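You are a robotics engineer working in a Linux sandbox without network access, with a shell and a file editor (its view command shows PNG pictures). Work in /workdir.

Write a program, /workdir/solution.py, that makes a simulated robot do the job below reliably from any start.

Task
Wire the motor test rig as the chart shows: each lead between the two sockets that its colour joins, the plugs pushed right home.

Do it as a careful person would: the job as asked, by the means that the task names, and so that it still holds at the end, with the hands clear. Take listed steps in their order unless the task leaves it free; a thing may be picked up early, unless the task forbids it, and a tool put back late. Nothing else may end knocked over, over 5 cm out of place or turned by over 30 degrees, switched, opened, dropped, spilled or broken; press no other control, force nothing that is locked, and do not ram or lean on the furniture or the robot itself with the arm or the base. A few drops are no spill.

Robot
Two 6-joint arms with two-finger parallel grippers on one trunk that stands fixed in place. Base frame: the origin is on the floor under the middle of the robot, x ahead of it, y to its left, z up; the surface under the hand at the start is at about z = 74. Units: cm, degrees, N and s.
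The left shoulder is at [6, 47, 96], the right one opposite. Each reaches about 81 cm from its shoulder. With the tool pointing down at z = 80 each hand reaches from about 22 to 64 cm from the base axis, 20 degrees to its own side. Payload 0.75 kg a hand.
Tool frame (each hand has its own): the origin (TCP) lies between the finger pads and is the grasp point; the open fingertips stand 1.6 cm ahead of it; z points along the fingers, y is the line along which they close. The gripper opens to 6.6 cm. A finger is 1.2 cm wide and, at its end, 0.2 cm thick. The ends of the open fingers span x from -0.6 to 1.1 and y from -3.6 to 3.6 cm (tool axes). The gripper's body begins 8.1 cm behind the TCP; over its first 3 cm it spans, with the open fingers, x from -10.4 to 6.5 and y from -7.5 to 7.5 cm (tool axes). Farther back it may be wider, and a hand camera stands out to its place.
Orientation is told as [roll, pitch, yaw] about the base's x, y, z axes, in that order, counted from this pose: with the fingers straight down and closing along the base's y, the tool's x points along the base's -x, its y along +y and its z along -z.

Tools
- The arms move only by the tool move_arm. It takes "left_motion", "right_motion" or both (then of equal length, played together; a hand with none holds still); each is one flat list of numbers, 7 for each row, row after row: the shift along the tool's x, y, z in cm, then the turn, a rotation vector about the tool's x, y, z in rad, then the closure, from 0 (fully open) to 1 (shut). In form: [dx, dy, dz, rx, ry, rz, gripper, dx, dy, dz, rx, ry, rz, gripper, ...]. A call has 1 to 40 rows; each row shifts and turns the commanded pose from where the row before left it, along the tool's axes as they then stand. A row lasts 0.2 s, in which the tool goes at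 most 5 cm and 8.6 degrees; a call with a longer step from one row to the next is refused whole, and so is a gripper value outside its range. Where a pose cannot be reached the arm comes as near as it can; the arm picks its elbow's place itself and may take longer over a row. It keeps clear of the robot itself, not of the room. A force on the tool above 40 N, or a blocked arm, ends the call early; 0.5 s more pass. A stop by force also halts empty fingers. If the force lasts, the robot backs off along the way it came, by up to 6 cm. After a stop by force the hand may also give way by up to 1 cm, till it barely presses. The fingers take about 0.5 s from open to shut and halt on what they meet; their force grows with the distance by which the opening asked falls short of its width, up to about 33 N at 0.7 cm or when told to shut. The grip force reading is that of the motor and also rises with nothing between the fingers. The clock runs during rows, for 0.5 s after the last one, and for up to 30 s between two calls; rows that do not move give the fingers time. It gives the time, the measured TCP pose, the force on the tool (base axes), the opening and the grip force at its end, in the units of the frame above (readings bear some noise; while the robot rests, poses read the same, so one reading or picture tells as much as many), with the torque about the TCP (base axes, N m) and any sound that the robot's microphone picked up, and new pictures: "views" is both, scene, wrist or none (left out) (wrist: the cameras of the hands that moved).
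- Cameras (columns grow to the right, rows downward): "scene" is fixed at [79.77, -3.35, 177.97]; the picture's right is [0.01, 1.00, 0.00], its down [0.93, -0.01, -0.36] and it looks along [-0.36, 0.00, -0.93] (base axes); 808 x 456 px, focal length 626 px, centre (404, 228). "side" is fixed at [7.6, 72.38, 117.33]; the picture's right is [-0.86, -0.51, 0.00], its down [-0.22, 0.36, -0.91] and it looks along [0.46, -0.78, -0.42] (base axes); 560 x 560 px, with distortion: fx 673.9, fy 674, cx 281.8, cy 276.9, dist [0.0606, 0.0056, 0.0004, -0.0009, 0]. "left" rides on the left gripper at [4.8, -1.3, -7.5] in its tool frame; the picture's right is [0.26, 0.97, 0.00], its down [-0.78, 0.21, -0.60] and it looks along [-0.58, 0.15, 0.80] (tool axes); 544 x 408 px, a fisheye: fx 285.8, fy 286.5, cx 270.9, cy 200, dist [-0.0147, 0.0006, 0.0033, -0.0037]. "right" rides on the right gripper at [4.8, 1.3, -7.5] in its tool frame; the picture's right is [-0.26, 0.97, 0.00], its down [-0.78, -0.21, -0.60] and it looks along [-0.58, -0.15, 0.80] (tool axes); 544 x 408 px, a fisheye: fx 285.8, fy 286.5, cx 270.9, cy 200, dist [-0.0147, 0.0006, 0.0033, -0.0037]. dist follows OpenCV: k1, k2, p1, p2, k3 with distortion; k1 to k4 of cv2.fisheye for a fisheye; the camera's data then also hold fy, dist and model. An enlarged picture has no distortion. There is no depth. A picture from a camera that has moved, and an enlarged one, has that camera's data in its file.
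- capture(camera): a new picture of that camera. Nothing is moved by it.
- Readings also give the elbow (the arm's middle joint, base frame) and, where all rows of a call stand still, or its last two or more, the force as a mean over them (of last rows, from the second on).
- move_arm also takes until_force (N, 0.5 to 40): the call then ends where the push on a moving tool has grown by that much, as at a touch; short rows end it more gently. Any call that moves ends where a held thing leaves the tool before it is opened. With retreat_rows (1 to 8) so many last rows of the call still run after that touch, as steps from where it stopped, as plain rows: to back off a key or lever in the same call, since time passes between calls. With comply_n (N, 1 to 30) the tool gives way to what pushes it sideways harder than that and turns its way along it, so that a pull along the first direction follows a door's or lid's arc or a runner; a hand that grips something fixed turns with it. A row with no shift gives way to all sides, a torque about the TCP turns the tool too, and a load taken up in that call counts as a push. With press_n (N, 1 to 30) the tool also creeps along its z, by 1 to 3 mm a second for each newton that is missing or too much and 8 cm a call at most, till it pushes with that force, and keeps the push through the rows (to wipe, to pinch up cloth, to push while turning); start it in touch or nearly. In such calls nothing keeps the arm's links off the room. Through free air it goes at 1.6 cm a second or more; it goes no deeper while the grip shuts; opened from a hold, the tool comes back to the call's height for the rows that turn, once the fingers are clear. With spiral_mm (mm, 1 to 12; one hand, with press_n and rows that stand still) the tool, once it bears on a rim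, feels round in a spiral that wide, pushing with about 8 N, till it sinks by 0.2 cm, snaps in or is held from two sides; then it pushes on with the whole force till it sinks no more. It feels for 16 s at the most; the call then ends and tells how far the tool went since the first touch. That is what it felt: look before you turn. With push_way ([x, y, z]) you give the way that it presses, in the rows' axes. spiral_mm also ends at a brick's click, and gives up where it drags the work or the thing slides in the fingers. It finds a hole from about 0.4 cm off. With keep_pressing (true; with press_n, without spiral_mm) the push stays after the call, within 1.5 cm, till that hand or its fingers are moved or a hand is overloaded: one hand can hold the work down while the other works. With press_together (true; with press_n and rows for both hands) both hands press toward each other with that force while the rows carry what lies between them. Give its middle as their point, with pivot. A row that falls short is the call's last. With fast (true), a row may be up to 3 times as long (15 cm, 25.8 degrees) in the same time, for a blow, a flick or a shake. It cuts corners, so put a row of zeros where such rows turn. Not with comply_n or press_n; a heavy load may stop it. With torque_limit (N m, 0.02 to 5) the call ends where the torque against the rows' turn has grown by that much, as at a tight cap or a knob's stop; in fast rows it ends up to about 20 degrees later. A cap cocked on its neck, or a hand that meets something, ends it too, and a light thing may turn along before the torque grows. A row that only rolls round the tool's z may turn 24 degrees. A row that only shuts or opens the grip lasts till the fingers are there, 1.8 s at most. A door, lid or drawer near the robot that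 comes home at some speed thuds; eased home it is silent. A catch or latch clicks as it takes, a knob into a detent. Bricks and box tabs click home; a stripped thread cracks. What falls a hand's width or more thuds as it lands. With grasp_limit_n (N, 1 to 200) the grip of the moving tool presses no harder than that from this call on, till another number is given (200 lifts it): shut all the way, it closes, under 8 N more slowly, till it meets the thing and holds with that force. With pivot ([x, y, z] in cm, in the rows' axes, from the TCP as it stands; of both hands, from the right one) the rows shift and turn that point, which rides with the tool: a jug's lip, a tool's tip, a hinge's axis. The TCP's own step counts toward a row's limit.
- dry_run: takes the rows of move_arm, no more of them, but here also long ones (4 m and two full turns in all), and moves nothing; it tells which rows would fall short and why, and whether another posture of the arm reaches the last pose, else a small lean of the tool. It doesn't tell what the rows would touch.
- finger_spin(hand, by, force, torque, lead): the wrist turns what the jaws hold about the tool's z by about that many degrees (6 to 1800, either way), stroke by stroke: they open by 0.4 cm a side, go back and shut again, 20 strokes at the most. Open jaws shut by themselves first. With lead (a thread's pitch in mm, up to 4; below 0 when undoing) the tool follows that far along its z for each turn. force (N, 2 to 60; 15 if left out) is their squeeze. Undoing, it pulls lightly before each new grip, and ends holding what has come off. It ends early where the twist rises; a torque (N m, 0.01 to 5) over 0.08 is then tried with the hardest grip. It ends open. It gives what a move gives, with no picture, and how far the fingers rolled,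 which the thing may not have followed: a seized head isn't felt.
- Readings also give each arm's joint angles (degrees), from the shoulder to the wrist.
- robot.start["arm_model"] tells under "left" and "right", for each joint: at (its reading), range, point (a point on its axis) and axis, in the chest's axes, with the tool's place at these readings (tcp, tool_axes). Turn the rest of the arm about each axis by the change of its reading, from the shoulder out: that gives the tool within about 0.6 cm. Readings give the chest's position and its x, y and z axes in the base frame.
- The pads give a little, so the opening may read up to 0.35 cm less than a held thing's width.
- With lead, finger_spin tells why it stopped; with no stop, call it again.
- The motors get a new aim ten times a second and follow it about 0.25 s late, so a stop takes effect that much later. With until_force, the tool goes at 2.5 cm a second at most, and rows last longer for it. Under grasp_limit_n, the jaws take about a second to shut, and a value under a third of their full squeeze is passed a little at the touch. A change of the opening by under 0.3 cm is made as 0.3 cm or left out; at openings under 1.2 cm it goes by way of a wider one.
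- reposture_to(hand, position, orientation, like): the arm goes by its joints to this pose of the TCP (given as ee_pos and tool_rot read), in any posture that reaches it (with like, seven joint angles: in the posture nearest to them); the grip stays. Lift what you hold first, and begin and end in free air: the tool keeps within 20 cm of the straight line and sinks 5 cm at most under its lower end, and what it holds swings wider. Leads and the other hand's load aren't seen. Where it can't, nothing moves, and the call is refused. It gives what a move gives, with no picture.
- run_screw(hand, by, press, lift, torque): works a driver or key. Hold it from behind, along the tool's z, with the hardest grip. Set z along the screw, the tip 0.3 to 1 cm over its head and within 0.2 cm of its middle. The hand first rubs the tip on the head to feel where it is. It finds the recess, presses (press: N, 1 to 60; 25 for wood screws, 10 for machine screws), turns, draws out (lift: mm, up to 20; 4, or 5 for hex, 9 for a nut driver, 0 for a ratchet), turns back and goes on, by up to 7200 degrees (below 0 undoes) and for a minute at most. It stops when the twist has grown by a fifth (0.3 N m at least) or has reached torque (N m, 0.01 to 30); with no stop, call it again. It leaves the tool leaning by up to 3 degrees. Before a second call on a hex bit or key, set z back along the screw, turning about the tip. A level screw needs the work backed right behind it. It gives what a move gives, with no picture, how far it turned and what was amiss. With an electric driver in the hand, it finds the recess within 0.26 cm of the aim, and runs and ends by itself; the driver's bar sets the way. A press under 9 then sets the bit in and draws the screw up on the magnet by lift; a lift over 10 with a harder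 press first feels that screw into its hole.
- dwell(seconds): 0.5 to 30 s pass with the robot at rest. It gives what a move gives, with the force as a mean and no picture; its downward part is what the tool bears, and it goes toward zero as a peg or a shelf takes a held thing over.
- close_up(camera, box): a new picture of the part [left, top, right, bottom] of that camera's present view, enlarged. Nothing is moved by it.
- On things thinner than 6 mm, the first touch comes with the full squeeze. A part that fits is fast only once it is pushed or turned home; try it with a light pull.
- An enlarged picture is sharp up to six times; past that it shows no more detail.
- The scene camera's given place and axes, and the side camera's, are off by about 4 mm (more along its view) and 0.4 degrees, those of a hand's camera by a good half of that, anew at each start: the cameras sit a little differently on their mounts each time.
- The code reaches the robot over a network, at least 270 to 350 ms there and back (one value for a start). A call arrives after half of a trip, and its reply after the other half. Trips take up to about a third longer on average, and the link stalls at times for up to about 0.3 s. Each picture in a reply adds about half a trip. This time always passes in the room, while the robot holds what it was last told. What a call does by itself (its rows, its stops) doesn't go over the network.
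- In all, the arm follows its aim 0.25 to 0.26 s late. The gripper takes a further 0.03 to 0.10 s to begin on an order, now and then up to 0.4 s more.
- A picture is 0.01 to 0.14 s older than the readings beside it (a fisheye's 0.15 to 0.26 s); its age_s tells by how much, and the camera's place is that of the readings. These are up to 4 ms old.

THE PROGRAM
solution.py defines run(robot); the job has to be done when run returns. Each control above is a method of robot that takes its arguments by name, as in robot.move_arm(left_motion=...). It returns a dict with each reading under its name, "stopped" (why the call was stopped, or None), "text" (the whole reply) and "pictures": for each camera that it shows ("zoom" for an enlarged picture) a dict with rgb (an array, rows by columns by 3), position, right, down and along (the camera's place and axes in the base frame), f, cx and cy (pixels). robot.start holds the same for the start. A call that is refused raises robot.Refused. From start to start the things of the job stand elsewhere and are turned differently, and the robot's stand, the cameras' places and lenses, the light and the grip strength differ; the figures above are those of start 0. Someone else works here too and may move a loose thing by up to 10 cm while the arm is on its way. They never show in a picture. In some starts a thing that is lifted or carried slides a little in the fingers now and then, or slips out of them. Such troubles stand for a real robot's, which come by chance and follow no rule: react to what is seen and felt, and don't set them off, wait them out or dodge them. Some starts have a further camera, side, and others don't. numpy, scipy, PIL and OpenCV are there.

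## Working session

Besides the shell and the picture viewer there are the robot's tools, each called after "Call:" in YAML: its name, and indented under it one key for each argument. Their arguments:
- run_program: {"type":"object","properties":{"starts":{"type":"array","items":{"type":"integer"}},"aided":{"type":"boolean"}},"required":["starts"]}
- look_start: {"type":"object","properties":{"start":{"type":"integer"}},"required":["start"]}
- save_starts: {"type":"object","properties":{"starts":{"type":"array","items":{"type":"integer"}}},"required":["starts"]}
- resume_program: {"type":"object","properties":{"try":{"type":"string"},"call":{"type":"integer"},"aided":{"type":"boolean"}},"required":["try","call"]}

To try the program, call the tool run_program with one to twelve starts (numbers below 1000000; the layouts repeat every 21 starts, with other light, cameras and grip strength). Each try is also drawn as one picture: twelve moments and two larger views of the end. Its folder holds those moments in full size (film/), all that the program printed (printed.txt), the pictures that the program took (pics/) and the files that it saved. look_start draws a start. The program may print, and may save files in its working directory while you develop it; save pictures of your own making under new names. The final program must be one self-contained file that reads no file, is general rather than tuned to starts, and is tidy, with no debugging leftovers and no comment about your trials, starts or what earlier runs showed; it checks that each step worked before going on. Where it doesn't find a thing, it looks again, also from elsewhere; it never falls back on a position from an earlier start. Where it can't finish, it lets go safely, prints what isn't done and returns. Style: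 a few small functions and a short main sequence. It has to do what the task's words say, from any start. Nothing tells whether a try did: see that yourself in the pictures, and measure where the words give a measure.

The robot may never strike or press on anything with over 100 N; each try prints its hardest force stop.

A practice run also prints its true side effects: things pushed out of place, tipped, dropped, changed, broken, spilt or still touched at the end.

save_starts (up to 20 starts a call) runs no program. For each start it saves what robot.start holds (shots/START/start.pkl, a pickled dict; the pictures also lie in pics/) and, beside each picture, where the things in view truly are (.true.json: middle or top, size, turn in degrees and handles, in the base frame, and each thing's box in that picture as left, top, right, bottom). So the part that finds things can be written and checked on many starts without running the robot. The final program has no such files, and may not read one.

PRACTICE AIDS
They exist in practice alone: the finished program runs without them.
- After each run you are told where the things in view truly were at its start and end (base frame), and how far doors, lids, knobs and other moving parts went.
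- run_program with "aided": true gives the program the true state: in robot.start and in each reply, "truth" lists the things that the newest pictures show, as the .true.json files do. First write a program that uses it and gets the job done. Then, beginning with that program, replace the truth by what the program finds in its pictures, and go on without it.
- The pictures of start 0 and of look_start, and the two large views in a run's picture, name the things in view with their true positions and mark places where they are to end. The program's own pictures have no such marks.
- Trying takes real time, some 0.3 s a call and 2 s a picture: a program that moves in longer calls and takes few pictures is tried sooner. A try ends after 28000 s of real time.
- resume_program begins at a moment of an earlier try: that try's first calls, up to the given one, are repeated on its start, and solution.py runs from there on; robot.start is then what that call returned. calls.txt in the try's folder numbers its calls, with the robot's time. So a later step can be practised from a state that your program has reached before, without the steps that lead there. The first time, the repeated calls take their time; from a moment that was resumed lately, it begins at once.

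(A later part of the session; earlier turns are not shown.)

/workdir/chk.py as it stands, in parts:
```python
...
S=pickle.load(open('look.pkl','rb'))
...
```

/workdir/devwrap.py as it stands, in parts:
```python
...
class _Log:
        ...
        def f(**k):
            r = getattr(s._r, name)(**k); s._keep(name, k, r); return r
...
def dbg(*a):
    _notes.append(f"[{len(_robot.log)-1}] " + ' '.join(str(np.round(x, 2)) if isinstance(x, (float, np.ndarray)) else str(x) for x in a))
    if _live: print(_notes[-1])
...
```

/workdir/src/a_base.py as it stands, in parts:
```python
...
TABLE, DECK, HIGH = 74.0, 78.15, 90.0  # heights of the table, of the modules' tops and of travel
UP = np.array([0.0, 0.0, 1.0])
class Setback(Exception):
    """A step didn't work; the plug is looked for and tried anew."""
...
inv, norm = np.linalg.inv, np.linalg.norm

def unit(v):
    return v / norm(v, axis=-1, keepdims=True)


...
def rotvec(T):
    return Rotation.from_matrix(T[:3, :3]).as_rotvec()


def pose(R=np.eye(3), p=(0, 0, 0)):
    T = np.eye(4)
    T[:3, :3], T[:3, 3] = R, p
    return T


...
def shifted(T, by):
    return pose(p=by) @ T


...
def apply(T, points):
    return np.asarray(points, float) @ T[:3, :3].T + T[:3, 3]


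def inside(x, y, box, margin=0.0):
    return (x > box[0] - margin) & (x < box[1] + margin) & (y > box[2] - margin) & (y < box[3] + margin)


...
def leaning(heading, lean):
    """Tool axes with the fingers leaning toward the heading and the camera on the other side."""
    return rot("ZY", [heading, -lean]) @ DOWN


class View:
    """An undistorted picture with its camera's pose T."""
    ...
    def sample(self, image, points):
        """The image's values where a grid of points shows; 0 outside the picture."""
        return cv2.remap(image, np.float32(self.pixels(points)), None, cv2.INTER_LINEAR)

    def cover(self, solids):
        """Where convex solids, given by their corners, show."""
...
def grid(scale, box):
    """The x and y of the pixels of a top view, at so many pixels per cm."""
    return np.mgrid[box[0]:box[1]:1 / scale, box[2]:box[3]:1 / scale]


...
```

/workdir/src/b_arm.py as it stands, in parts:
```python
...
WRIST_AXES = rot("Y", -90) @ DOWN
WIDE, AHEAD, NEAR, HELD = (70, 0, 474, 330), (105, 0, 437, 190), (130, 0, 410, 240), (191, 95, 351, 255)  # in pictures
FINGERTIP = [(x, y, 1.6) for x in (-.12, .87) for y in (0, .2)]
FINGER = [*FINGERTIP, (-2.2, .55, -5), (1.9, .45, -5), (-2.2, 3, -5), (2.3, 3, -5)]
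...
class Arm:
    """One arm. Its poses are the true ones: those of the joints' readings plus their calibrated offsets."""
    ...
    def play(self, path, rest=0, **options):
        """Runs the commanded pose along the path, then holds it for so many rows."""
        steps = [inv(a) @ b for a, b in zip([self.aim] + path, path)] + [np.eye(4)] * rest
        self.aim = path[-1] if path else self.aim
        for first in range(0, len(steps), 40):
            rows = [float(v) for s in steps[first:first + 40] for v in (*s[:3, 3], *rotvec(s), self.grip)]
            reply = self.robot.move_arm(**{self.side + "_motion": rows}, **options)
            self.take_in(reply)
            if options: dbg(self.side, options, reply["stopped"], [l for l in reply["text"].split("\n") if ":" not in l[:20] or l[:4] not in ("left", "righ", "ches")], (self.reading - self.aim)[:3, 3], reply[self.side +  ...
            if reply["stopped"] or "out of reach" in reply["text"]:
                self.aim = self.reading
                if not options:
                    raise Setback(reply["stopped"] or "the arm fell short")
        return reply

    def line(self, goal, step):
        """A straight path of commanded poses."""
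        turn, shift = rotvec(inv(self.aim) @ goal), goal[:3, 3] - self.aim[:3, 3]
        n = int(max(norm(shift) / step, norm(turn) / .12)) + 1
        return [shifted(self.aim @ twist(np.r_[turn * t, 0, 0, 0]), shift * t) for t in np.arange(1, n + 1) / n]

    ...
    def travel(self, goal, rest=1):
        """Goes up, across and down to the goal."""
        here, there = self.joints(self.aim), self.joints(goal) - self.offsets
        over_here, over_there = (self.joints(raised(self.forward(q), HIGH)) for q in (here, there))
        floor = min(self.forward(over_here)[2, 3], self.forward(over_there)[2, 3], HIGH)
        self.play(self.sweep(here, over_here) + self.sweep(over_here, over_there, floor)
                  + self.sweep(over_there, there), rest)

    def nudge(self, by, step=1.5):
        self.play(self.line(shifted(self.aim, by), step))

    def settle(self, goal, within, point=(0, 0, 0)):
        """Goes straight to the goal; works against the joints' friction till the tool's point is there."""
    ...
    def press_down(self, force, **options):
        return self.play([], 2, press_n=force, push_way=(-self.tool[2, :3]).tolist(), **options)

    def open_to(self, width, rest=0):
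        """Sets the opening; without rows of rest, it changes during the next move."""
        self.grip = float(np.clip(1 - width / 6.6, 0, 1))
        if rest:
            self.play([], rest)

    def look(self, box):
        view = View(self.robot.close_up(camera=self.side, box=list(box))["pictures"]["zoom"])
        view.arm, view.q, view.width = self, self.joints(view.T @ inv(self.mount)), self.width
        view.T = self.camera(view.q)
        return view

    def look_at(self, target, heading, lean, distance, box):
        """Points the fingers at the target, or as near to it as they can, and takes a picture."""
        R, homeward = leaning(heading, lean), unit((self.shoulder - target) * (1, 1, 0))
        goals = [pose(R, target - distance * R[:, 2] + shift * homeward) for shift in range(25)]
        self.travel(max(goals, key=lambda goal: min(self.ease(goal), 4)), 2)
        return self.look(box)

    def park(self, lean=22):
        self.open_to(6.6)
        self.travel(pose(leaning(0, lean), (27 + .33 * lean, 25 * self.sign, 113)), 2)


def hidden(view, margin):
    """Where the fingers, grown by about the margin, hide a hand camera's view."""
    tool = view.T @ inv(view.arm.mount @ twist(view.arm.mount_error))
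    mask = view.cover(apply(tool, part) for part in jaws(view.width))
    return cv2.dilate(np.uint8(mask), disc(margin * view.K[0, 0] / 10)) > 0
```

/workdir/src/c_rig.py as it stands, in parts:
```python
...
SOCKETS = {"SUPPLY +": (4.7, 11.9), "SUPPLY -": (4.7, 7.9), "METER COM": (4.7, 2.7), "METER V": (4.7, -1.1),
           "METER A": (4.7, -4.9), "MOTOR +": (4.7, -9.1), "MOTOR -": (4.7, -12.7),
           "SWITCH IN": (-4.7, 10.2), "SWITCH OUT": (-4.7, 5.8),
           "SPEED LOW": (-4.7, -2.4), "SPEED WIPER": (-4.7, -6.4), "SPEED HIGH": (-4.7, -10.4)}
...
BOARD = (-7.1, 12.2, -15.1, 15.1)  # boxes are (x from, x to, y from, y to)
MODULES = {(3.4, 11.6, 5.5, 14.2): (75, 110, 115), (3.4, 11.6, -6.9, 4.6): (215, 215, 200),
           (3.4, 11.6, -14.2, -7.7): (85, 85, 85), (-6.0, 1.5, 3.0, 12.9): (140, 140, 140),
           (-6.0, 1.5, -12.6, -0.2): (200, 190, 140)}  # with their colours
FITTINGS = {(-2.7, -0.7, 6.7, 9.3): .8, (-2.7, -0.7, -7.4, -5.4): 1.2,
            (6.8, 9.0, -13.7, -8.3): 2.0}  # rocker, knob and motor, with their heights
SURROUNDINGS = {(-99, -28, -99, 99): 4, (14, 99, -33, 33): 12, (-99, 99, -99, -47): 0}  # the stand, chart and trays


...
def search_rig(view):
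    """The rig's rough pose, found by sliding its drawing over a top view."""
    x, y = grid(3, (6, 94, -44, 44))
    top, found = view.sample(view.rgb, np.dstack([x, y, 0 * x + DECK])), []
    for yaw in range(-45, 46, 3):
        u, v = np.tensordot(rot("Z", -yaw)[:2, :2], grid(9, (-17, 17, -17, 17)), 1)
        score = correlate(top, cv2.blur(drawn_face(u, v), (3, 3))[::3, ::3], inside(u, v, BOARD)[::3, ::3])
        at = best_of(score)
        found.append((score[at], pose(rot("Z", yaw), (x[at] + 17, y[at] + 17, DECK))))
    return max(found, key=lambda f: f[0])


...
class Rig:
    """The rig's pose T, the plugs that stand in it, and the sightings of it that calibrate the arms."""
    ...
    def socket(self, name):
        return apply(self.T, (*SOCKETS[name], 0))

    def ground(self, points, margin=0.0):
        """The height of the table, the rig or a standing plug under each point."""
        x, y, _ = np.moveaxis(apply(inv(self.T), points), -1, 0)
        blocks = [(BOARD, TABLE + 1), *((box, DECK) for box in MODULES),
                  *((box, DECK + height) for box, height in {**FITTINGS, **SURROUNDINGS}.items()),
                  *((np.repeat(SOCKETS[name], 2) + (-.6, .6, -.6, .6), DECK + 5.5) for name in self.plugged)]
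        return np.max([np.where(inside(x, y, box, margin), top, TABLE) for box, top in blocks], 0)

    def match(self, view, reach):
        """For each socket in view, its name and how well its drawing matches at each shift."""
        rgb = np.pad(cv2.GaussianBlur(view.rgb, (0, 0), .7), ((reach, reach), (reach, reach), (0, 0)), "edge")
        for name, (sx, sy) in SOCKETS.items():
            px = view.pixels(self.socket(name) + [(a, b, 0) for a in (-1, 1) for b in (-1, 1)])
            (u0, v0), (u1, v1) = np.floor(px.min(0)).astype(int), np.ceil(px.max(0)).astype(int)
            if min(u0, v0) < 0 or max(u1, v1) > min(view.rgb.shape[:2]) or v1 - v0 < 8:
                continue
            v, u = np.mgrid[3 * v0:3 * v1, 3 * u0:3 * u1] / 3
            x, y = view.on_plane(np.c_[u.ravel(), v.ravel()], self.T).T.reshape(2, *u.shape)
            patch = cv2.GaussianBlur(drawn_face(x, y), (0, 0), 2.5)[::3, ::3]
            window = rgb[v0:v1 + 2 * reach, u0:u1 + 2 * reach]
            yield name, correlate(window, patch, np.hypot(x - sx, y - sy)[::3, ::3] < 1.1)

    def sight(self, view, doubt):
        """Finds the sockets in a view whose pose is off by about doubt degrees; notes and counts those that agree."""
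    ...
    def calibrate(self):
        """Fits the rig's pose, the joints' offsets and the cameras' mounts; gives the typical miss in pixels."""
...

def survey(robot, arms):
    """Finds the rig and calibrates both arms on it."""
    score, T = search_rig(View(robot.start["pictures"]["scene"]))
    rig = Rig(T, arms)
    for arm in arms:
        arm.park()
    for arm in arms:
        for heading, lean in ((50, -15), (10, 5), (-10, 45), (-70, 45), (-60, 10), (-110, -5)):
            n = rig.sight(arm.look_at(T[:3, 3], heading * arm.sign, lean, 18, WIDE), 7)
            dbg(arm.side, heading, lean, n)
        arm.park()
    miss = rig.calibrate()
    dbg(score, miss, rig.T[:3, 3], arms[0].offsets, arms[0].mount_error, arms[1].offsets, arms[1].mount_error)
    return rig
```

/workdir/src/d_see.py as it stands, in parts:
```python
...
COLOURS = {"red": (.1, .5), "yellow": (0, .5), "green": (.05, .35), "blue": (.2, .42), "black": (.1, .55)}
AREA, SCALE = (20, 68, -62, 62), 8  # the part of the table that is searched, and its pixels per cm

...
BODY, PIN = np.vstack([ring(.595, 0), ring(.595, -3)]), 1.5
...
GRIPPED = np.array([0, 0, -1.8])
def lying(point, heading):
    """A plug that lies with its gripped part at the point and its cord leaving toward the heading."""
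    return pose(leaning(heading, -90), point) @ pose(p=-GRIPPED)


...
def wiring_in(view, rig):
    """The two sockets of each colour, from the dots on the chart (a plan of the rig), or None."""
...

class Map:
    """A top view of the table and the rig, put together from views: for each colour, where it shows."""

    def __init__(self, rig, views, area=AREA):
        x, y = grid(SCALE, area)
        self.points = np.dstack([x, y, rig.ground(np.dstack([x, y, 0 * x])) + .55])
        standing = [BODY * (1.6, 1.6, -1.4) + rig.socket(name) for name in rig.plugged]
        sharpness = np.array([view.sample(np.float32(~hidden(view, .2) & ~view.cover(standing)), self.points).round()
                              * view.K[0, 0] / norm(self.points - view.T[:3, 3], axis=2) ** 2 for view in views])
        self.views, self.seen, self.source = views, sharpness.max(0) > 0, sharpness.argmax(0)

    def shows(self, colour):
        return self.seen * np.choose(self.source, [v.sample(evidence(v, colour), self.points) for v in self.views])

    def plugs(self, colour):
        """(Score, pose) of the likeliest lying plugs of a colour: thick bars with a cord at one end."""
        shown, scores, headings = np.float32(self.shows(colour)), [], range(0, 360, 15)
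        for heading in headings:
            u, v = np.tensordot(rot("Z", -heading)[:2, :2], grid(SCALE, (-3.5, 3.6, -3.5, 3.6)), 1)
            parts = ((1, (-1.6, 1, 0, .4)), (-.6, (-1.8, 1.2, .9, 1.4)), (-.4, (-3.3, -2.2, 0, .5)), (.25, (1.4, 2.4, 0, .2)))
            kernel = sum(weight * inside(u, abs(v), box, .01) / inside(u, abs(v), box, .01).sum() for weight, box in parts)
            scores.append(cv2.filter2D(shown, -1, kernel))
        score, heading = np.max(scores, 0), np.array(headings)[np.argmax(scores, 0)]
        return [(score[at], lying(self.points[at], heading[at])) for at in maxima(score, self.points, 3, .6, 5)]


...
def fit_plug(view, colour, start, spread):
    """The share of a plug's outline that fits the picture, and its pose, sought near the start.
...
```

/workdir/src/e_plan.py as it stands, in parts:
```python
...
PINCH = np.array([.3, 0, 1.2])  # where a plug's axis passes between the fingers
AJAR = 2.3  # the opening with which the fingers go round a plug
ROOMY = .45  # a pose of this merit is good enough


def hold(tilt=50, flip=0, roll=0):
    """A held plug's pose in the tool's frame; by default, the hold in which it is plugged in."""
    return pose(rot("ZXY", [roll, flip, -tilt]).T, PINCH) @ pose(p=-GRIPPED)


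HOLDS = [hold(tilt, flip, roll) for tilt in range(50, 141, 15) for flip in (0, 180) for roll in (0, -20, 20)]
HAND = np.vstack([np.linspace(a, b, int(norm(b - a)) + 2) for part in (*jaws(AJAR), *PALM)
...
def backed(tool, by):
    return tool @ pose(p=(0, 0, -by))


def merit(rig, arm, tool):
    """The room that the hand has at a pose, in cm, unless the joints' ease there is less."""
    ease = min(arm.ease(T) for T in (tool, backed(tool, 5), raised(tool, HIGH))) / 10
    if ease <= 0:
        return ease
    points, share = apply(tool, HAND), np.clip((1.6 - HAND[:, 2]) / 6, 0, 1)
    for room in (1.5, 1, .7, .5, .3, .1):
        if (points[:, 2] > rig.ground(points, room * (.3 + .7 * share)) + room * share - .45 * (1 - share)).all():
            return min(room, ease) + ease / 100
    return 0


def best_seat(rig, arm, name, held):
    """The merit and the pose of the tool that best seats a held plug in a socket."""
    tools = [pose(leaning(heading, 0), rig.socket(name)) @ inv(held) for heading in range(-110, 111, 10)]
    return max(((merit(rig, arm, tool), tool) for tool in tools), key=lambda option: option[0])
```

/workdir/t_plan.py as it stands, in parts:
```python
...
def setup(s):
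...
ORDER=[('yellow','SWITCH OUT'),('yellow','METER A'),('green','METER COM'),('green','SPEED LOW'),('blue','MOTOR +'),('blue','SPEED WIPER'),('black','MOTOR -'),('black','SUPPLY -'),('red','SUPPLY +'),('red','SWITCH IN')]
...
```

```bash
cd /workdir && python3 - <<'E'
s=open('src/c_rig.py').read()
a=s.index('    def ground(self'); b=s.index('    def match(self')
s=s[:a]+'''    def blocks(self):
        """Boxes with their tops' heights: those of the rig's body, and those of what stands on it."""
        body = [(BOARD, TABLE + 1), *((box, DECK) for box in MODULES)]
        plugs = [(np.repeat(SOCKETS[name], 2) + (-.6, .6, -.6, .6), DECK + 5.5) for name in self.plugged]
        return body, [*FITTINGS.items(), *plugs]

    def ground(self, points, margin=0.0, more=()):
        """The height of the table, the rig, a standing plug or a further block under each point."""
        x, y, _ = np.moveaxis(apply(inv(self.T), points), -1, 0)
        blocks = itertools.chain(*self.blocks(), more)
        return np.max([np.where(inside(x, y, box, margin), top, TABLE) for box, top in blocks], 0)

    def covers(self, view):
        """Where the rig's body shows in a view, and where the things on it do."""
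        return [view.cover(apply(self.T, list(itertools.product(np.add(box[:2], (-.4, .4)), np.add(box[2:], (-.4, .4)),
                                                                (foot - DECK, top - DECK + .2)))) for box, top in blocks)
                for blocks, foot in zip(self.blocks(), (TABLE, DECK))]

'''+s[b:]
s=s.replace('''FITTINGS = {(-2.7, -0.7, 6.7, 9.3): .8, (-2.7, -0.7, -7.4, -5.4): 1.2,
            (6.8, 9.0, -13.7, -8.3): 2.0}  # rocker, knob and motor, with their heights
SURROUNDINGS = {(-99, -28, -99, 99): 4, (14, 99, -33, 33): 12, (-99, 99, -99, -47): 0}  # the stand, chart and trays
''','''FITTINGS = {(-2.7, -0.7, 6.7, 9.3): DECK + .8, (-2.7, -0.7, -7.4, -5.4): DECK + 1.2,
            (6.8, 9.0, -13.7, -8.3): DECK + 2}  # rocker, knob and motor, with their heights
SURROUNDINGS = {(-99, -28, -99, 99): 82, (14, 99, -33, 33): 90, (-99, 99, -99, -47): 78}  # stand, chart and trays
''')
a=s.index('def survey')
s=s[:a]+'''def survey(robot, arms):
    """Finds the rig and calibrates both arms on it."""
    score, T = search_rig(View(robot.start["pictures"]["scene"]))
    rig = Rig(T, arms)
    for arm in arms:
        arm.park()
    for arm in arms:
        for heading, lean in ((25, 20), (-10, 45), (-70, 45), (-60, 10), (-115, 10)):
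            n = rig.sight(arm.look_at(T[:3, 3], heading * arm.sign, lean, 18, WIDE), 7)
            dbg(arm.side, heading, lean, n)
        arm.park()
    miss = rig.calibrate()
    dbg(score, miss, rig.T[:3, 3], arms[0].offsets, arms[0].mount_error, arms[1].offsets, arms[1].mount_error)
    return rig
'''
open('src/c_rig.py','w').write(s)

s=open('src/b_arm.py').read()
a=s.index('    def park('); b=s.index('def hidden')
s=s[:a]+'''    def park(self):
        """Goes out of the way, to where the camera overlooks the arm's half of the table."""
        self.open_to(6.6)
        goal = pose(leaning(-15 * self.sign, 12), (32, 27 * self.sign, 117))
        if norm(self.tool[:3, 3] - goal[:3, 3]) > 3:
            self.travel(goal, 2)


'''+s[b:]
s=s.replace('''WIDE, AHEAD, NEAR, HELD = (70, 0, 474, 330), (105, 0, 437, 190), (130, 0, 410, 240), (191, 95, 351, 255)  # in pictures
''','''WIDE, NEAR, HELD = (70, 0, 474, 330), (130, 0, 410, 240), (191, 75, 351, 235)  # parts of a hand camera's picture
HALVES = (75, 0, 290, 120), (252, 0, 467, 120)
''')
s=s.replace('''[l for l in reply["text"].split("\\n") if ":" not in l[:20] or l[:4] not in ("left", "righ", "ches")]''','''[l for l in reply["text"].split("\\n") if l[:4] not in ("left", "righ", "ches") and l[:7] != "stopped"]''').replace("dbg(self.side, options, ","dbg(self.side, list(options), ")
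open('src/b_arm.py','w').write(s)

s=open('src/d_see.py').read()
a=s.index('class Map'); b=s.index('    def shows')
s=s[:a]+'''class Map:
    """A top view of a part of the table, put together from views: for each colour, where it shows."""

    def __init__(self, rig, views, area):
        x, y = grid(SCALE, area)
        self.points = np.dstack([x, y, rig.ground(np.dstack([x, y, 0 * x])) + .55])
        self.on_rig, sharpness = self.points[..., 2] > TABLE + 1, []
        for view in views:
            body, things = rig.covers(view)
            seen, past_rig = (view.sample(np.float32(~mask), self.points) > .99 for mask in (hidden(view, .2) | things, body))
            sharpness.append((seen & (past_rig | self.on_rig)) * view.K[0, 0] / norm(self.points - view.T[:3, 3], axis=2) ** 2)
        self.views, self.seen, self.source = views, np.max(sharpness, 0) > 0, np.argmax(sharpness, 0)

'''+s[b:]
s=s.replace('''AREA, SCALE = (20, 68, -62, 62), 8  # the part of the table that is searched, and its pixels per cm''','''SCALE = 8  # pixels per cm in top views''')
s=s.replace('''score, heading = np.max(scores, 0), np.array''','''score, heading = np.max(scores, 0) - .3 * self.on_rig, np.array''').replace("self.points, 3, .6, 5)","self.points, 3, .45, 6)")
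open('src/d_see.py','w').write(s)

s=open('src/e_plan.py').read()
s=s.replace("rig.ground(points, room * (.3 + .7 * share)) +","rig.ground(points, room * (.3 + .7 * share), SURROUNDINGS.items()) +")
s=s.replace('''    tools = [pose(leaning(heading, 0), rig.socket(name)) @ inv(held) for heading in range(-110, 111, 10)]
    return max(((merit(rig, arm, tool), tool) for tool in tools), key=lambda option: option[0])
''','''    tools = [pose(leaning(heading, 0), rig.socket(name)) @ inv(held) for heading in range(-110, 111, 10)]
    return max(((merit(rig, arm, tool), tool) for tool in tools), key=first)


def best_hold(rig, arm, plug):
    """The merit of the best way to take a lying plug, and that hold."""
    return max(((merit(rig, arm, plug @ inv(held)) - .01 * abs(held[2, 1]) * 30, held) for held in HOLDS), key=first)


def spots(rig, scene, colour, plug):
    """Bare places on the table for a lying plug, as its poses there, the handiest first.

    A spot is handy if it is near, and if the cord comes to it without a sharp turn or a pull."""
    clutter = np.max([scene.shows(other) > .5 for other in COLOURS if other != colour], 0) | ~scene.seen | scene.on_rig
    room = cv2.distanceTransform(np.uint8(~clutter), cv2.DIST_L2, 3)[::3 * SCALE, ::3 * SCALE] / SCALE
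    places = scene.points[::3 * SCALE, ::3 * SCALE][room > 1.5]
    places, room = places[places[:, 0] > 23], room[room > 1.5][places[:, 0] > 23]
    anchors = [rig.socket(name) for name in rig.plugged if rig.plugged[name] == colour]
    source, found = anchors[0] if anchors else apply(plug, (0, 0, -15)), []
    for place, space in zip(places, room):
        way = (source - place)[:2]
        for heading in range(-180, 180, 15):
            turn = abs((np.degrees(np.arctan2(way[1], way[0])) - heading + 180) % 360 - 180)
            if not anchors or norm(way) + turn / 20 < TETHER:
                cost = norm(place - plug[:3, 3]) / 20 + turn / 45 + max(4 - space, 0) / 2 + max(18 - norm(way), 0) / 8
                found.append((cost, place, heading))
    return (lying(place, heading) for _, place, heading in sorted(found, key=first))


def next_move(rig, scene, colour, name, plugs):
    """The arm, the plug and the hold to use, and the spot at which to lay the plug out (None: plug it in)."""
    seats = {arm: best_seat(rig, arm, name, hold())[0] for arm in rig.arms}
    users = [arm for arm in rig.arms if seats[arm] >= min(ROOMY, max(seats.values()))]
    room, arm, plug = max(((min(merit(rig, arm, plug @ inv(hold())), seats[arm] + .2), arm, plug)
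                           for arm in users for plug in plugs), key=first)
    if room >= ROOMY:
        return arm, plug, hold(), None
    takers = sorted(((*best_hold(rig, arm, plug), arm, plug) for arm in rig.arms for plug in plugs),
                    key=lambda taker: -taker[0] - .5 * (taker[2] in users) * (taker[0] > ROOMY))
    room, held, arm, plug = takers[0]
    if room <= 0:
        raise Setback("no hand can get at the plug")
    holds = [held for held in HOLDS if merit(rig, arm, plug @ inv(held)) > min(room, 1) - .1]
    for next_holds in ([hold()], HOLDS[::3]):
        for spot in spots(rig, scene, colour, plug):
            if any(merit(rig, user, spot @ inv(then)) > 1.2 for user in users for then in next_holds):
                for held in holds:
                    if merit(rig, arm, spot @ inv(held)) > ROOMY:
                        return arm, plug, held, spot
    raise Setback("there is no room to lay the plug out")
''')
s=s.replace('''ROOMY = .45  # a pose of this merit is good enough
''','''ROOMY = .45  # a pose of this merit is good enough
TETHER = 31  # how far a plug is taken from its lead's other plug
''')
open('src/e_plan.py','w').write(s)
s=open('src/a_base.py').read()
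s=s.replace('''def unit(v):''','''def first(option):
    return option[0]


def unit(v):''')
open('src/a_base.py','w').write(s)
E
sed -i 's/key=lambda f: f\[0\])/key=first)/; s/for first in range(0, len(steps), 40)/for i in range(0, len(steps), 40)/; s/steps\[first:first + 40\]/steps[i:i + 40]/' src/*.py
cat > src/f_job.py <<'E'


# ---------------------------------------------------------------- the job

LYING, IN_HAND = np.array([20, 2, 10, .03, .4, .4]), np.array([2, 4, 1.5, .1, .1, .6])  # spreads for fit_plug


def overlook(rig):
    """Parks both hands and maps the table with their cameras."""
    views = []
    for arm in rig.arms:
        arm.park()
    for arm in rig.arms:
        views += [arm.look(box) for box in HALVES]
        x, y = grid(1, (28, 60, -45, 45))
        table = np.dstack([x, y, 0 * x + TABLE])
        arm.table_colour = np.median(np.vstack([
            view.sample(view.rgb, table)[view.sample(np.float32(~hidden(view, .3) & ~rig.covers(view)[0]), table) > .99]
            for view in views[-2:]]), 0)
    return Map(rig, views, (21, 68, rig.T[1, 3] - 45, rig.T[1, 3] + 55))


def read_chart(rig):
    for across, arm in itertools.product((0, -9, 9), rig.arms):
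        wiring = wiring_in(arm.look_at(apply(rig.T, (24, across, 7)), -20 * arm.sign, 62, 38, (100, 0, 444, 240)), rig)
        arm.park()
        if wiring:
            return wiring
    raise Setback("the chart couldn't be read")


def find_near(rig, arm, colour, plug, within):
    """The pose of a lying plug that is expected under the hand."""
    view, (x, y) = arm.look(NEAR), plug[:2, 3]
    found = [T for _, T in Map(rig, [view], (x - 8, x + 8, y - 8, y + 8)).plugs(colour)
             if norm(apply(T, GRIPPED) - apply(plug, GRIPPED)) < within and T[:3, 2] @ plug[:3, 2] > .5]
    share, T = max((fit_plug(view, colour, T, LYING) for T in found[:2]), key=first, default=(0, plug))
    dbg("near", len(found), share, T[:3, 3], (inv(plug) @ T)[:3, 3], np.degrees(rotvec(inv(plug) @ T)))
    if share < .4:
        raise Setback("the plug isn't where it seemed to be")
    return lying(apply(T, GRIPPED), np.degrees(np.arctan2(-T[1, 2], -T[0, 2])))


def find_held(arm, colour, held):
    """The pose of the plug in the hand."""
    share, T = fit_plug(arm.look(HELD), colour, arm.tool @ held, IN_HAND)
    change = inv(arm.tool @ hold()) @ T
    dbg("held", share, arm.width, change[:3, 3], np.degrees(rotvec(change)))
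    return inv(arm.tool) @ T if share > .5 else held


def touch_down(arm):
    arm.press_down(3)


def pick(rig, arm, colour, plug, held):
    """Takes a lying plug, with the fingertips down on what it lies on."""
    arm.open_to(4)
    arm.travel(backed(plug @ inv(held), 5), 2)
    plug = find_near(rig, arm, colour, plug, 3)
    if merit(rig, arm, plug @ inv(held)) <= 0:
        raise Setback("the plug lies awkwardly")
    arm.open_to(AJAR + .5)
    arm.settle(shifted(plug @ inv(held), 1.5 * UP), .3, PINCH)
    plug = find_near(rig, arm, colour, plug, 1)
    arm.open_to(AJAR)
    arm.settle(shifted(plug @ inv(held), 1.2 * UP), .15, PINCH)
    touch_down(arm)
    dbg("down", (inv(plug) @ arm.tool @ held)[:3, 3])
    arm.open_to(0, 4)
    dbg("grip", arm.width, (inv(plug) @ arm.tool @ held)[:3, 3])
    if not .9 < arm.width < 1.25:
        raise Setback("the fingers didn't close on the plug alone")


def let_go(arm):
    arm.open_to(AJAR + .2, 2)
    arm.play(arm.line(backed(arm.aim, 5), 1))


def lay(arm, held, spot):
    arm.travel(shifted(spot @ inv(held), 2 * UP))
    arm.settle(shifted(spot @ inv(held), 1.2 * UP), .6, PINCH)
    touch_down(arm)
    let_go(arm)


def seat(rig, arm, colour, name):
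    """Pushes the held plug home in a socket."""
    tip, held = np.array([0, 0, PIN]), hold()
    arm.nudge(4 * UP)
    held = find_held(arm, colour, held)
    room, tool = best_seat(rig, arm, name, held)
    arm.travel(shifted(tool, 9 * UP), 2)
    held = find_held(arm, colour, held)
    room, tool = best_seat(rig, arm, name, held)
    dbg("seat", name, room, np.degrees(np.arctan2(tool[1, 2], tool[0, 2])))
    if arm.width < .9 or room <= 0:
        raise Setback("the plug slipped")
    arm.settle(shifted(tool, 4 * UP), .3, apply(held, tip))
    arm.settle(shifted(tool, (PIN + .5) * UP), .1, apply(held, tip))
    arm.look(NEAR)
    reply = arm.press_down(22, spiral_mm=4)
    dbg("pressed", (inv(tool @ held) @ arm.tool @ held)[:3, 3], arm.width, reply["text"].split("first touch")[-1][:25])
    if "snap" not in reply["text"]:
        raise Setback("the plug didn't snap in")
    let_go(arm)
    rig.plugged[name] = colour
    arm.look(NEAR)


def plug_in(rig, colour, name):
    plugs = None
    for attempt in range(6):
        arm = None
        try:
            if not plugs:
                scene = overlook(rig)
                found = scene.plugs(colour)
                dbg("plugs", colour, [(round(s, 2), T[:3, 3].round(1).tolist(), round(np.degrees(np.arctan2(-T[1, 2], -T[0, 2])))) for s, T in found])
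                plugs = [T for _, T in found][:2 - list(rig.plugged.values()).count(colour)]
            arm, plug, held, spot = next_move(rig, scene, colour, name, plugs)
            dbg("MOVE", name, arm.side, plug[:3, 3], Rotation.from_matrix(held[:3, :3].T).as_euler("ZXY", True), None if spot is None else (spot[:3, 3].round(1).tolist(), round(np.degrees(np.arctan2(-spot[1, 2], -spot[0, 2])))))
            for other in rig.arms:
                if other is not arm:
                    other.park()
            pick(rig, arm, colour, plug, held)
            if spot is None:
                return seat(rig, arm, colour, name)
            lay(arm, held, spot)
            plugs = [spot]
        except Setback as setback:
            dbg("SETBACK", setback)
            plugs = None
            if arm:
                let_go(arm)
    raise Setback("gave up")


def run(robot):
    arms = [Arm(robot, side) for side in ("left", "right")]
    rig = survey(robot, arms)
    overlook(rig)
    dbg(read_chart(rig))
    for colour, name in [('yellow','SWITCH OUT'),('yellow','METER A'),('green','METER COM'),('green','SPEED LOW')]:
        plug_in(rig, colour, name)
    overlook(rig)
E
cat > build.sh <<'E'
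cd /workdir; cat src/*.py $1 devwrap.py > solution.py; python3 -m pyflakes solution.py 2>/dev/null || python3 -c "import ast;ast.parse(open('/workdir/solution.py').read())"
E
sh build.sh
cat > t_next.py <<'E'
from chk import *
from t_plan import setup,ORDER
import t_plan
m=t_plan.m
for s in S:
    rig,arms,th=setup(s); rig.T=S[s]['T']; V=views(s); t=time.time()
    M=m.Map(rig,[V[1],V[2],V[4],V[5]],(21,68,rig.T[1,3]-45,rig.T[1,3]+55)); print(s,time.time()-t)
    for c,n in ORDER[::2]:
        t=time.time(); F=M.plugs(c); t1=time.time()
        hd=lambda T:round(np.degrees(np.arctan2(-T[1,2],-T[0,2])))
        try:
            a,P,H,sp=m.next_move(rig,M,c,n,[T for _,T in F[:2]])
            print('  ',c,np.array([f[0] for f in F]),a.side,P[:2,3],hd(P),m.Rotation.from_matrix(H[:3,:3].T).as_euler('ZXY',True),None if sp is None else (sp[:2,3].round(0).tolist(),hd(sp)),'%.1f %.1f'%(t1-t,time.time()-t1))
        except m.Setback as e: print('  ',c,e,time.time()-t1)
E
python3 t_next.py
```

```text
3 0.16953754425048828
   yellow [1.22 1.22 0.65 0.64 0.61 0.57] left [33.94 17.13] 30 [ -0.   0. -50.] None 0.5 0.0
   green [1.16 1.15 0.47 0.47] left [42.01 21.69] 15 [ -0.   0. -50.] None 0.5 0.0
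   blue [1.19 1.18 0.67 0.6  0.53 0.51] right [ 51.76 -29.93] 15 [  20.    0. -110.] ([34.0, -27.0], 0) 0.6 0.5
   black [1.12 1.12] right [ 46.82 -38.57] -30 [ -0.   0. -50.] None 0.6 0.0
   red [1.18 1.14] left [49.64 31.87] -15 [ -0.   0. -95.] ([34.0, 27.0], 0) 0.4 0.4
5 0.1488656997680664
   yellow [1.22 1.22 0.65 0.64 0.64 0.61] left [35.89 14.06] -15 [ -0.   0. -65.] ([28.0, 19.0], -15) 0.5 0.6
   green [1.19 1.18 0.49 0.47] left [43.39 19.37] 15 [ -0.   0. -65.] ([34.0, 24.0], 0) 0.5 0.5
   blue [1.19 1.19 0.6  0.58 0.53 0.51] right [ 36.01 -28.82] -15 [ -0.   0. -50.] None 0.6 0.0
   black [1.15 1.12 0.57] right [ 44.14 -37.69] -15 [ -0.   0. -50.] None 0.5 0.0
   red [1.21 1.21 0.53 0.53] left [35.89 30.93] -15 [ -0.   0. -50.] None 0.5 0.0
9 0.16923117637634277
   yellow [1.11 1.1 ] left [41.58 17.17] 0 [ -0.   0. -65.] ([34.0, 12.0], 15) 0.5 0.4
   green [1.14 1.12] left [46.64  8.58] 15 [-160.    0.   70.] ([22.0, -6.0], 0) 0.5 0.7
   blue [1.17 1.16 0.54 0.52] right [ 53.33 -36.7 ] 0 [-160.    0.  100.] ([37.0, -36.0], 0) 0.5 0.5
   black [1.11 1.08] right [ 41.83 -46.45] 0 [ -0.   0. -50.] None 0.5 0.0
   red [1.14 1.14] left [48.33 30.92] 0 [ 20.   0. -65.] ([37.0, 24.0], 15) 0.5 0.5
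15 0.15197110176086426
   yellow [1.19 1.19 0.59 0.58 0.58 0.56] left [35.64 12.06] -15 [ -0.   0. -65.] ([25.0, 15.0], -15) 0.5 0.4
   green [1.23 1.22 0.62 0.58 0.57 0.57] left [34.08  6.46] 0 [ 20.   0. -65.] ([22.0, 5.0], 0) 0.5 0.5
   blue [1.19 1.19 0.75 0.71 0.68 0.62] right [ 35.01 -28.  ] 15 [ -0.   0. -65.] ([22.0, -31.0], 15) 0.5 0.4
   black [1.2 1.2] right [ 45.83 -35.91] 0 [ -0.   0. -80.] ([37.0, -37.0], 0) 0.5 0.4
   red [1.13 1.12 0.47 0.46] left [39.14 29.56] -15 [ -0.   0. -50.] None 0.5 0.0
16 0.1333315372467041
   yellow [1.23 1.2  0.67 0.63 0.61 0.55] left [47.39 21.1 ] -15 [ -0.   0. -95.] ([31.0, 26.0], -15) 0.5 0.4
   green [1.22 1.21 0.63 0.6  0.54 0.54] right [33.82  0.24] 30 [-180.    0.  100.] ([29.0, -3.0], 45) 0.4 0.4
   blue [1.24 1.24 0.84 0.73 0.69 0.68] right [ 33.7  -22.24] 0 [-20.   0. -65.] ([22.0, -23.0], 0) 0.4 0.5
   black [1.15 1.12] right [ 52.2  -36.99] 0 [-160.    0.  100.] ([37.0, -38.0], 0) 0.5 0.4
   red [1.13 1.12 0.55 0.54] left [34.89 20.48] -15 [ -0.   0. -50.] None 0.4 0.0
18 0.13917756080627441
   yellow [1.22 1.22 0.53 0.52] left [48.19 21.82] -30 [-20.   0. -80.] ([31.0, 23.0], -15) 0.5 0.4
   green [1.23 1.21 0.51 0.51] left [31.7  10.42] 0 [ -0.   0. -50.] None 0.5 0.0
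   blue [1.23 1.23 0.75 0.71 0.69 0.69] right [ 30.39 -21.36] -15 [ -0.   0. -65.] ([22.0, -19.0], -15) 0.5 0.4
   black [1.18 1.15 0.46] right [ 39.32 -34.68] -30 [ -0.   0. -50.] None 0.5 0.0
   red [1.17 1.17 0.53 0.52] left [32.44 27.94] -30 [ -0.   0. -50.] None 0.5 0.0
19 0.13753247261047363
   yellow [1.2  1.19 0.51 0.51] left [55.2  23.12] 0 [-180.    0.  100.] ([34.0, 22.0], 0) 0.5 0.4
   green [1.2  1.2  0.58 0.58] left [34.57 13.52] -30 [ -0.   0. -80.] ([25.0, 20.0], -30) 0.5 0.4
   blue [1.22 1.22 0.63 0.58 0.58 0.55] right [ 30.19 -19.23] -30 [ -0.   0. -50.] None 0.5 0.0
   black [1.21 1.14 0.5  0.47 0.47] right [ 32.26 -27.54] -15 [ -0.   0. -50.] None 0.5 0.0
   red [1.2  1.2  0.53 0.52] left [38.07 33.02] -30 [ -0.   0. -50.] None 0.5 0.0
20 0.14714789390563965
   yellow [1.22 1.22 0.63 0.6  0.5  0.49] left [35.82 21.51] 30 [ -0.   0. -50.] None 0.5 0.0
   green [1.22 1.22 0.65 0.52 0.48 0.48] left [35.76  8.62] -15 [ -0.   0. -80.] ([25.0, 19.0], -30) 0.5 0.5
   blue [1.13 1.13 0.71 0.7  0.58 0.53] right [ 56.32 -26.49] 30 [160.   0. 115.] ([41.0, -40.0], 45) 0.5 0.5
   black [1.17 1.16] right [ 37.01 -32.31] 15 [ -0.   0. -50.] None 0.5 0.0
   red [1.08 1.08] left [56.2  38.16] 0 [160.   0. 100.] ([37.0, 40.0], 0) 0.5 0.4
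```

```bash
cd /workdir && python3 - <<'E'
s=open('src/e_plan.py').read()
s=s.replace('''HOLDS = [hold(tilt, flip, roll) for tilt in range(50, 141, 15) for flip in (0, 180) for roll in (0, -20, 20)]''','''HOLDS = [hold(tilt, flip, roll) for roll in (0, -20, 20) for flip in (0, 180) for tilt in (80, 65, 95, 50, 110, 125, 140)]''')
s=s.replace('''- .01 * abs(held[2, 1]) * 30, held)''',''', held)''').replace("inv(held)) , held","inv(held)), held")
s=s.replace("[places[:, 0] > 23], room[room > 1.5][places[:, 0] > 23]","[places[:, 0] > 26], room[room > 1.5][places[:, 0] > 26]").replace("HOLDS[::3]","HOLDS[:14]")
s=s.replace("> min(room, 1) - .1]","> min(room, .7) - .1]")
open('src/e_plan.py','w').write(s)
E
sh build.sh
```

```text
(no output)
```

Call:
run_program:
  starts: [0,3,9,19]
  aided: true

```text
start 0: the program crashed; ended at 216 s after 127 calls; force stops 0; side effects: none; picture: runs/011_start0/film.png
truly, at the start (base frame, cm): red lead middle [46.6, 34.1, 74.2]; red plug middle [35.5, 32.4, 74.6], turned -71.0 degrees; red plug middle [36.9, 28.4, 74.6], turned -71.0 degrees; yellow lead middle [51.6, 23.9, 74.2]; yellow plug middle [40.3, 23.7, 74.6], turned -78.0 degrees; yellow plug middle [41.2, 19.6, 74.6], turned -78.0 degrees; green lead middle [50.5, 15.7, 74.2]; green plug middle [40.0, 11.9, 74.6], turned -59.0 degrees; green plug middle [42.2, 8.3, 74.6], turned -59.0 degrees; blue lead middle [43.0, -27.3, 74.2]; blue plug middle [31.6, -27.7, 74.6], turned -55.0 degrees; blue plug middle [34.0, -31.1, 74.6], turned -55.0 degrees; black lead middle [68.2, -35.3, 74.2]; black plug middle [57.9, -39.7, 74.6], turned -56.0 degrees; black plug middle [60.2, -43.2, 74.6], turned -56.0 degrees; wiring chart middle [77.0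, 0.8, 87.3], turned -94.0 degrees
truly, at the end (base frame, cm): red lead middle [46.6, 34.1, 74.2]; red plug middle [35.5, 32.4, 74.6], turned -71.0 degrees; red plug middle [36.9, 28.4, 74.6], turned -71.0 degrees; yellow lead middle [51.6, 23.9, 74.2]; yellow plug middle [40.3, 23.7, 74.6], turned -78.0 degrees; yellow plug middle [41.2, 19.6, 74.6], turned -78.0 degrees; green lead middle [50.5, 15.7, 74.2]; green plug middle [40.0, 11.9, 74.6], turned -59.0 degrees; green plug middle [42.2, 8.3, 74.6], turned -59.0 degrees; blue lead middle [43.0, -27.3, 74.2]; blue plug middle [31.6, -27.7, 74.6], turned -55.0 degrees; blue plug middle [34.0, -31.1, 74.6], turned -55.0 degrees; black lead middle [68.2, -35.3, 74.2]; black plug middle [57.9, -39.7, 74.6], turned -56.0 degrees; black plug middle [60.2, -43.2, 74.6], turned -56.0 degrees; wiring chart middle [77.0, 0.8, 87.3], turned -94.0 degrees
Traceback (most recent call last):
  File "solution.py", line 841, in run
    try: _run(_robot)
         ~~~~^^^^^^^^
  File "solution.py", line 817, in run
    plug_in(rig, colour, name)
    ~~~~~~~^^^^^^^^^^^^^^^^^^^
  File "solution.py", line 808, in plug_in
    raise Setback("gave up")
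<run_path>.Setback: gave up

start 3: the program crashed; ended at 433 s after 235 calls; force stops 0; side effects: none; picture: runs/011_start3/film.png
truly, at the start (base frame, cm): red lead middle [61.9, 30.9, 74.2]; red plug middle [52.1, 35.9, 74.6], turned -111.0 degrees; red plug middle [50.5, 32.0, 74.6], turned -104.0 degrees; yellow lead middle [45.7, 22.4, 74.2]; yellow plug middle [35.1, 17.9, 74.6], turned -56.0 degrees; yellow plug middle [37.7, 14.7, 74.6], turned -56.0 degrees; green lead middle [54.1, 24.1, 74.3]; green plug middle [43.2, 22.2, 74.6], turned -67.0 degrees; green plug middle [44.5, 18.0, 74.6], turned -68.0 degrees; blue lead middle [61.4, -27.0, 74.2]; blue plug middle [52.5, -24.9, 74.6], turned -77.0 degrees; blue plug middle [53.4, -29.0, 74.6], turned -77.0 degrees; black lead middle [56.5, -46.5, 74.2]; black plug middle [48.6, -38.6, 74.6], turned -124.0 degrees; black plug middle [46.2, -42.1, 74.6], turned -124.0 degrees; wiring chart middle [77.6, -7.8, 87.3], turned -99.0 degrees
truly, at the end (base frame, cm): red lead middle [61.9, 30.9, 74.2]; red plug middle [52.1, 35.9, 74.6], turned -111.0 degrees; red plug middle [50.5, 32.0, 74.6], turned -104.0 degrees; yellow lead middle [40.9, -0.5, 77.2]; yellow plug middle [44.6, 0.6, 79.3], turned 126.0 degrees; yellow plug middle [36.3, 11.1, 74.6], turned 31.0 degrees; green lead middle [55.9, 19.2, 75.6]; green plug middle [47.5, 11.9, 74.6], turned 103.0 degrees; green plug middle [45.2, 16.4, 74.6], turned 110.0 degrees; blue lead middle [61.4, -27.0, 74.2]; blue plug middle [52.5, -24.9, 74.6], turned -77.0 degrees; blue plug middle [53.4, -29.0, 74.6], turned -77.0 degrees; black lead middle [56.5, -46.5, 74.2]; black plug middle [48.6, -38.6, 74.6], turned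 -124.0 degrees; black plug middle [46.2, -42.1, 74.6], turned -124.0 degrees; wiring chart middle [77.6, -7.8, 87.3], turned -99.0 degrees
Traceback (most recent call last):
  File "solution.py", line 841, in run
    try: _run(_robot)
         ~~~~^^^^^^^^
  File "solution.py", line 817, in run
    plug_in(rig, colour, name)
    ~~~~~~~^^^^^^^^^^^^^^^^^^^
  File "solution.py", line 808, in plug_in
    raise Setback("gave up")
<run_path>.Setback: gave up

start 9: the program crashed; ended at 210 s after 126 calls; force stops 0; side effects: none; picture: runs/011_start9/film.png
truly, at the start (base frame, cm): red lead middle [60.7, 28.1, 74.2]; red plug middle [49.7, 30.5, 74.6], turned -91.0 degrees; red plug middle [49.6, 26.3, 74.6], turned -91.0 degrees; yellow lead middle [53.9, 15.6, 74.2]; yellow plug middle [42.7, 16.5, 74.6], turned -84.0 degrees; yellow plug middle [43.2, 12.3, 74.6], turned -84.0 degrees; green lead middle [58.8, 7.9, 74.2]; green plug middle [47.6, 8.4, 74.6], turned -82.0 degrees; green plug middle [48.2, 4.2, 74.6], turned -82.0 degrees; blue lead middle [62.4, -36.4, 74.3]; blue plug middle [53.9, -32.9, 74.6], turned -90.0 degrees; blue plug middle [53.9, -37.1, 74.6], turned -90.0 degrees; black lead middle [53.3, -48.7, 74.2]; black plug middle [42.3, -46.7, 74.6], turned -90.0 degrees; black plug middle [42.3, -50.8, 74.6], turned -90.0 degrees
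truly, at the end (base frame, cm): red lead middle [60.7, 28.1, 74.2]; red plug middle [49.7, 30.5, 74.6], turned -91.0 degrees; red plug middle [49.6, 26.3, 74.6], turned -91.0 degrees; yellow lead middle [53.9, 15.7, 74.2]; yellow plug middle [42.7, 16.7, 74.6], turned -84.0 degrees; yellow plug middle [43.2, 12.3, 74.6], turned -84.0 degrees; green lead middle [58.8, 7.9, 74.2]; green plug middle [47.6, 8.4, 74.6], turned -82.0 degrees; green plug middle [48.2, 4.2, 74.6], turned -82.0 degrees; blue lead middle [62.4, -36.4, 74.3]; blue plug middle [53.9, -32.9, 74.6], turned -90.0 degrees; blue plug middle [53.9, -37.1, 74.6], turned -90.0 degrees; black lead middle [53.3, -48.7, 74.2]; black plug middle [42.3, -46.7, 74.6], turned -90.0 degrees; black plug middle [42.3, -50.8, 74.6], turned -90.0 degrees
Traceback (most recent call last):
  File "solution.py", line 841, in run
    try: _run(_robot)
         ~~~~^^^^^^^^
  File "solution.py", line 817, in run
    plug_in(rig, colour, name)
    ~~~~~~~^^^^^^^^^^^^^^^^^^^
  File "solution.py", line 808, in plug_in
    raise Setback("gave up")
<run_path>.Setback: gave up

start 19: the program crashed; ended at 245 s after 134 calls; force stops 0; side effects: none; picture: runs/011_start19/film.png
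truly, at the start (base frame, cm): red lead middle [50.9, 30.5, 74.2]; red plug middle [41.8, 35.8, 74.6], turned -122.0 degrees; red plug middle [39.5, 32.2, 74.6], turned -122.0 degrees; yellow lead middle [66.4, 24.6, 74.2]; yellow plug middle [56.8, 26.9, 74.6], turned -91.0 degrees; yellow plug middle [56.7, 22.7, 74.6], turned -91.0 degrees; green lead middle [47.1, 12.2, 74.2]; green plug middle [37.9, 16.3, 74.6], turned -123.0 degrees; green plug middle [35.6, 12.8, 74.6], turned -123.0 degrees; blue lead middle [41.5, -23.9, 74.2]; blue plug middle [33.1, -16.4, 74.6], turned -123.0 degrees; blue plug middle [30.9, -20.0, 74.6], turned -120.0 degrees; black lead middle [43.6, -31.7, 74.2]; black plug middle [33.1, -28.2, 74.6], turned -100.0 degrees; black plug middle [32.3, -32.3, 74.6], turned -93.0 degrees
truly, at the end (base frame, cm): red lead middle [50.9, 30.5, 74.2]; red plug middle [41.8, 35.8, 74.6], turned -122.0 degrees; red plug middle [39.5, 32.2, 74.6], turned -122.0 degrees; yellow lead middle [66.4, 24.6, 74.2]; yellow plug middle [56.8, 26.9, 74.6], turned -91.0 degrees; yellow plug middle [56.7, 22.7, 74.6], turned -91.0 degrees; green lead middle [47.1, 12.2, 74.2]; green plug middle [37.9, 16.3, 74.6], turned -123.0 degrees; green plug middle [35.6, 12.8, 74.6], turned -123.0 degrees; blue lead middle [41.5, -23.9, 74.2]; blue plug middle [33.1, -16.4, 74.6], turned -123.0 degrees; blue plug middle [30.9, -20.0, 74.6], turned -120.0 degrees; black lead middle [43.6, -31.7, 74.2]; black plug middle [33.1, -28.2, 74.6], turned -100.0 degrees; black plug middle [32.3, -32.3, 74.6], turned -93.0 degrees; wiring chart middle [79.3, 7.5, 87.3], turned -97.0 degrees
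Traceback (most recent call last):
  File "solution.py", line 841, in run
    try: _run(_robot)
         ~~~~^^^^^^^^
  File "solution.py", line 817, in run
    plug_in(rig, colour, name)
    ~~~~~~~^^^^^^^^^^^^^^^^^^^
  File "solution.py", line 808, in plug_in
    raise Setback("gave up")
<run_path>.Setback: gave up
```

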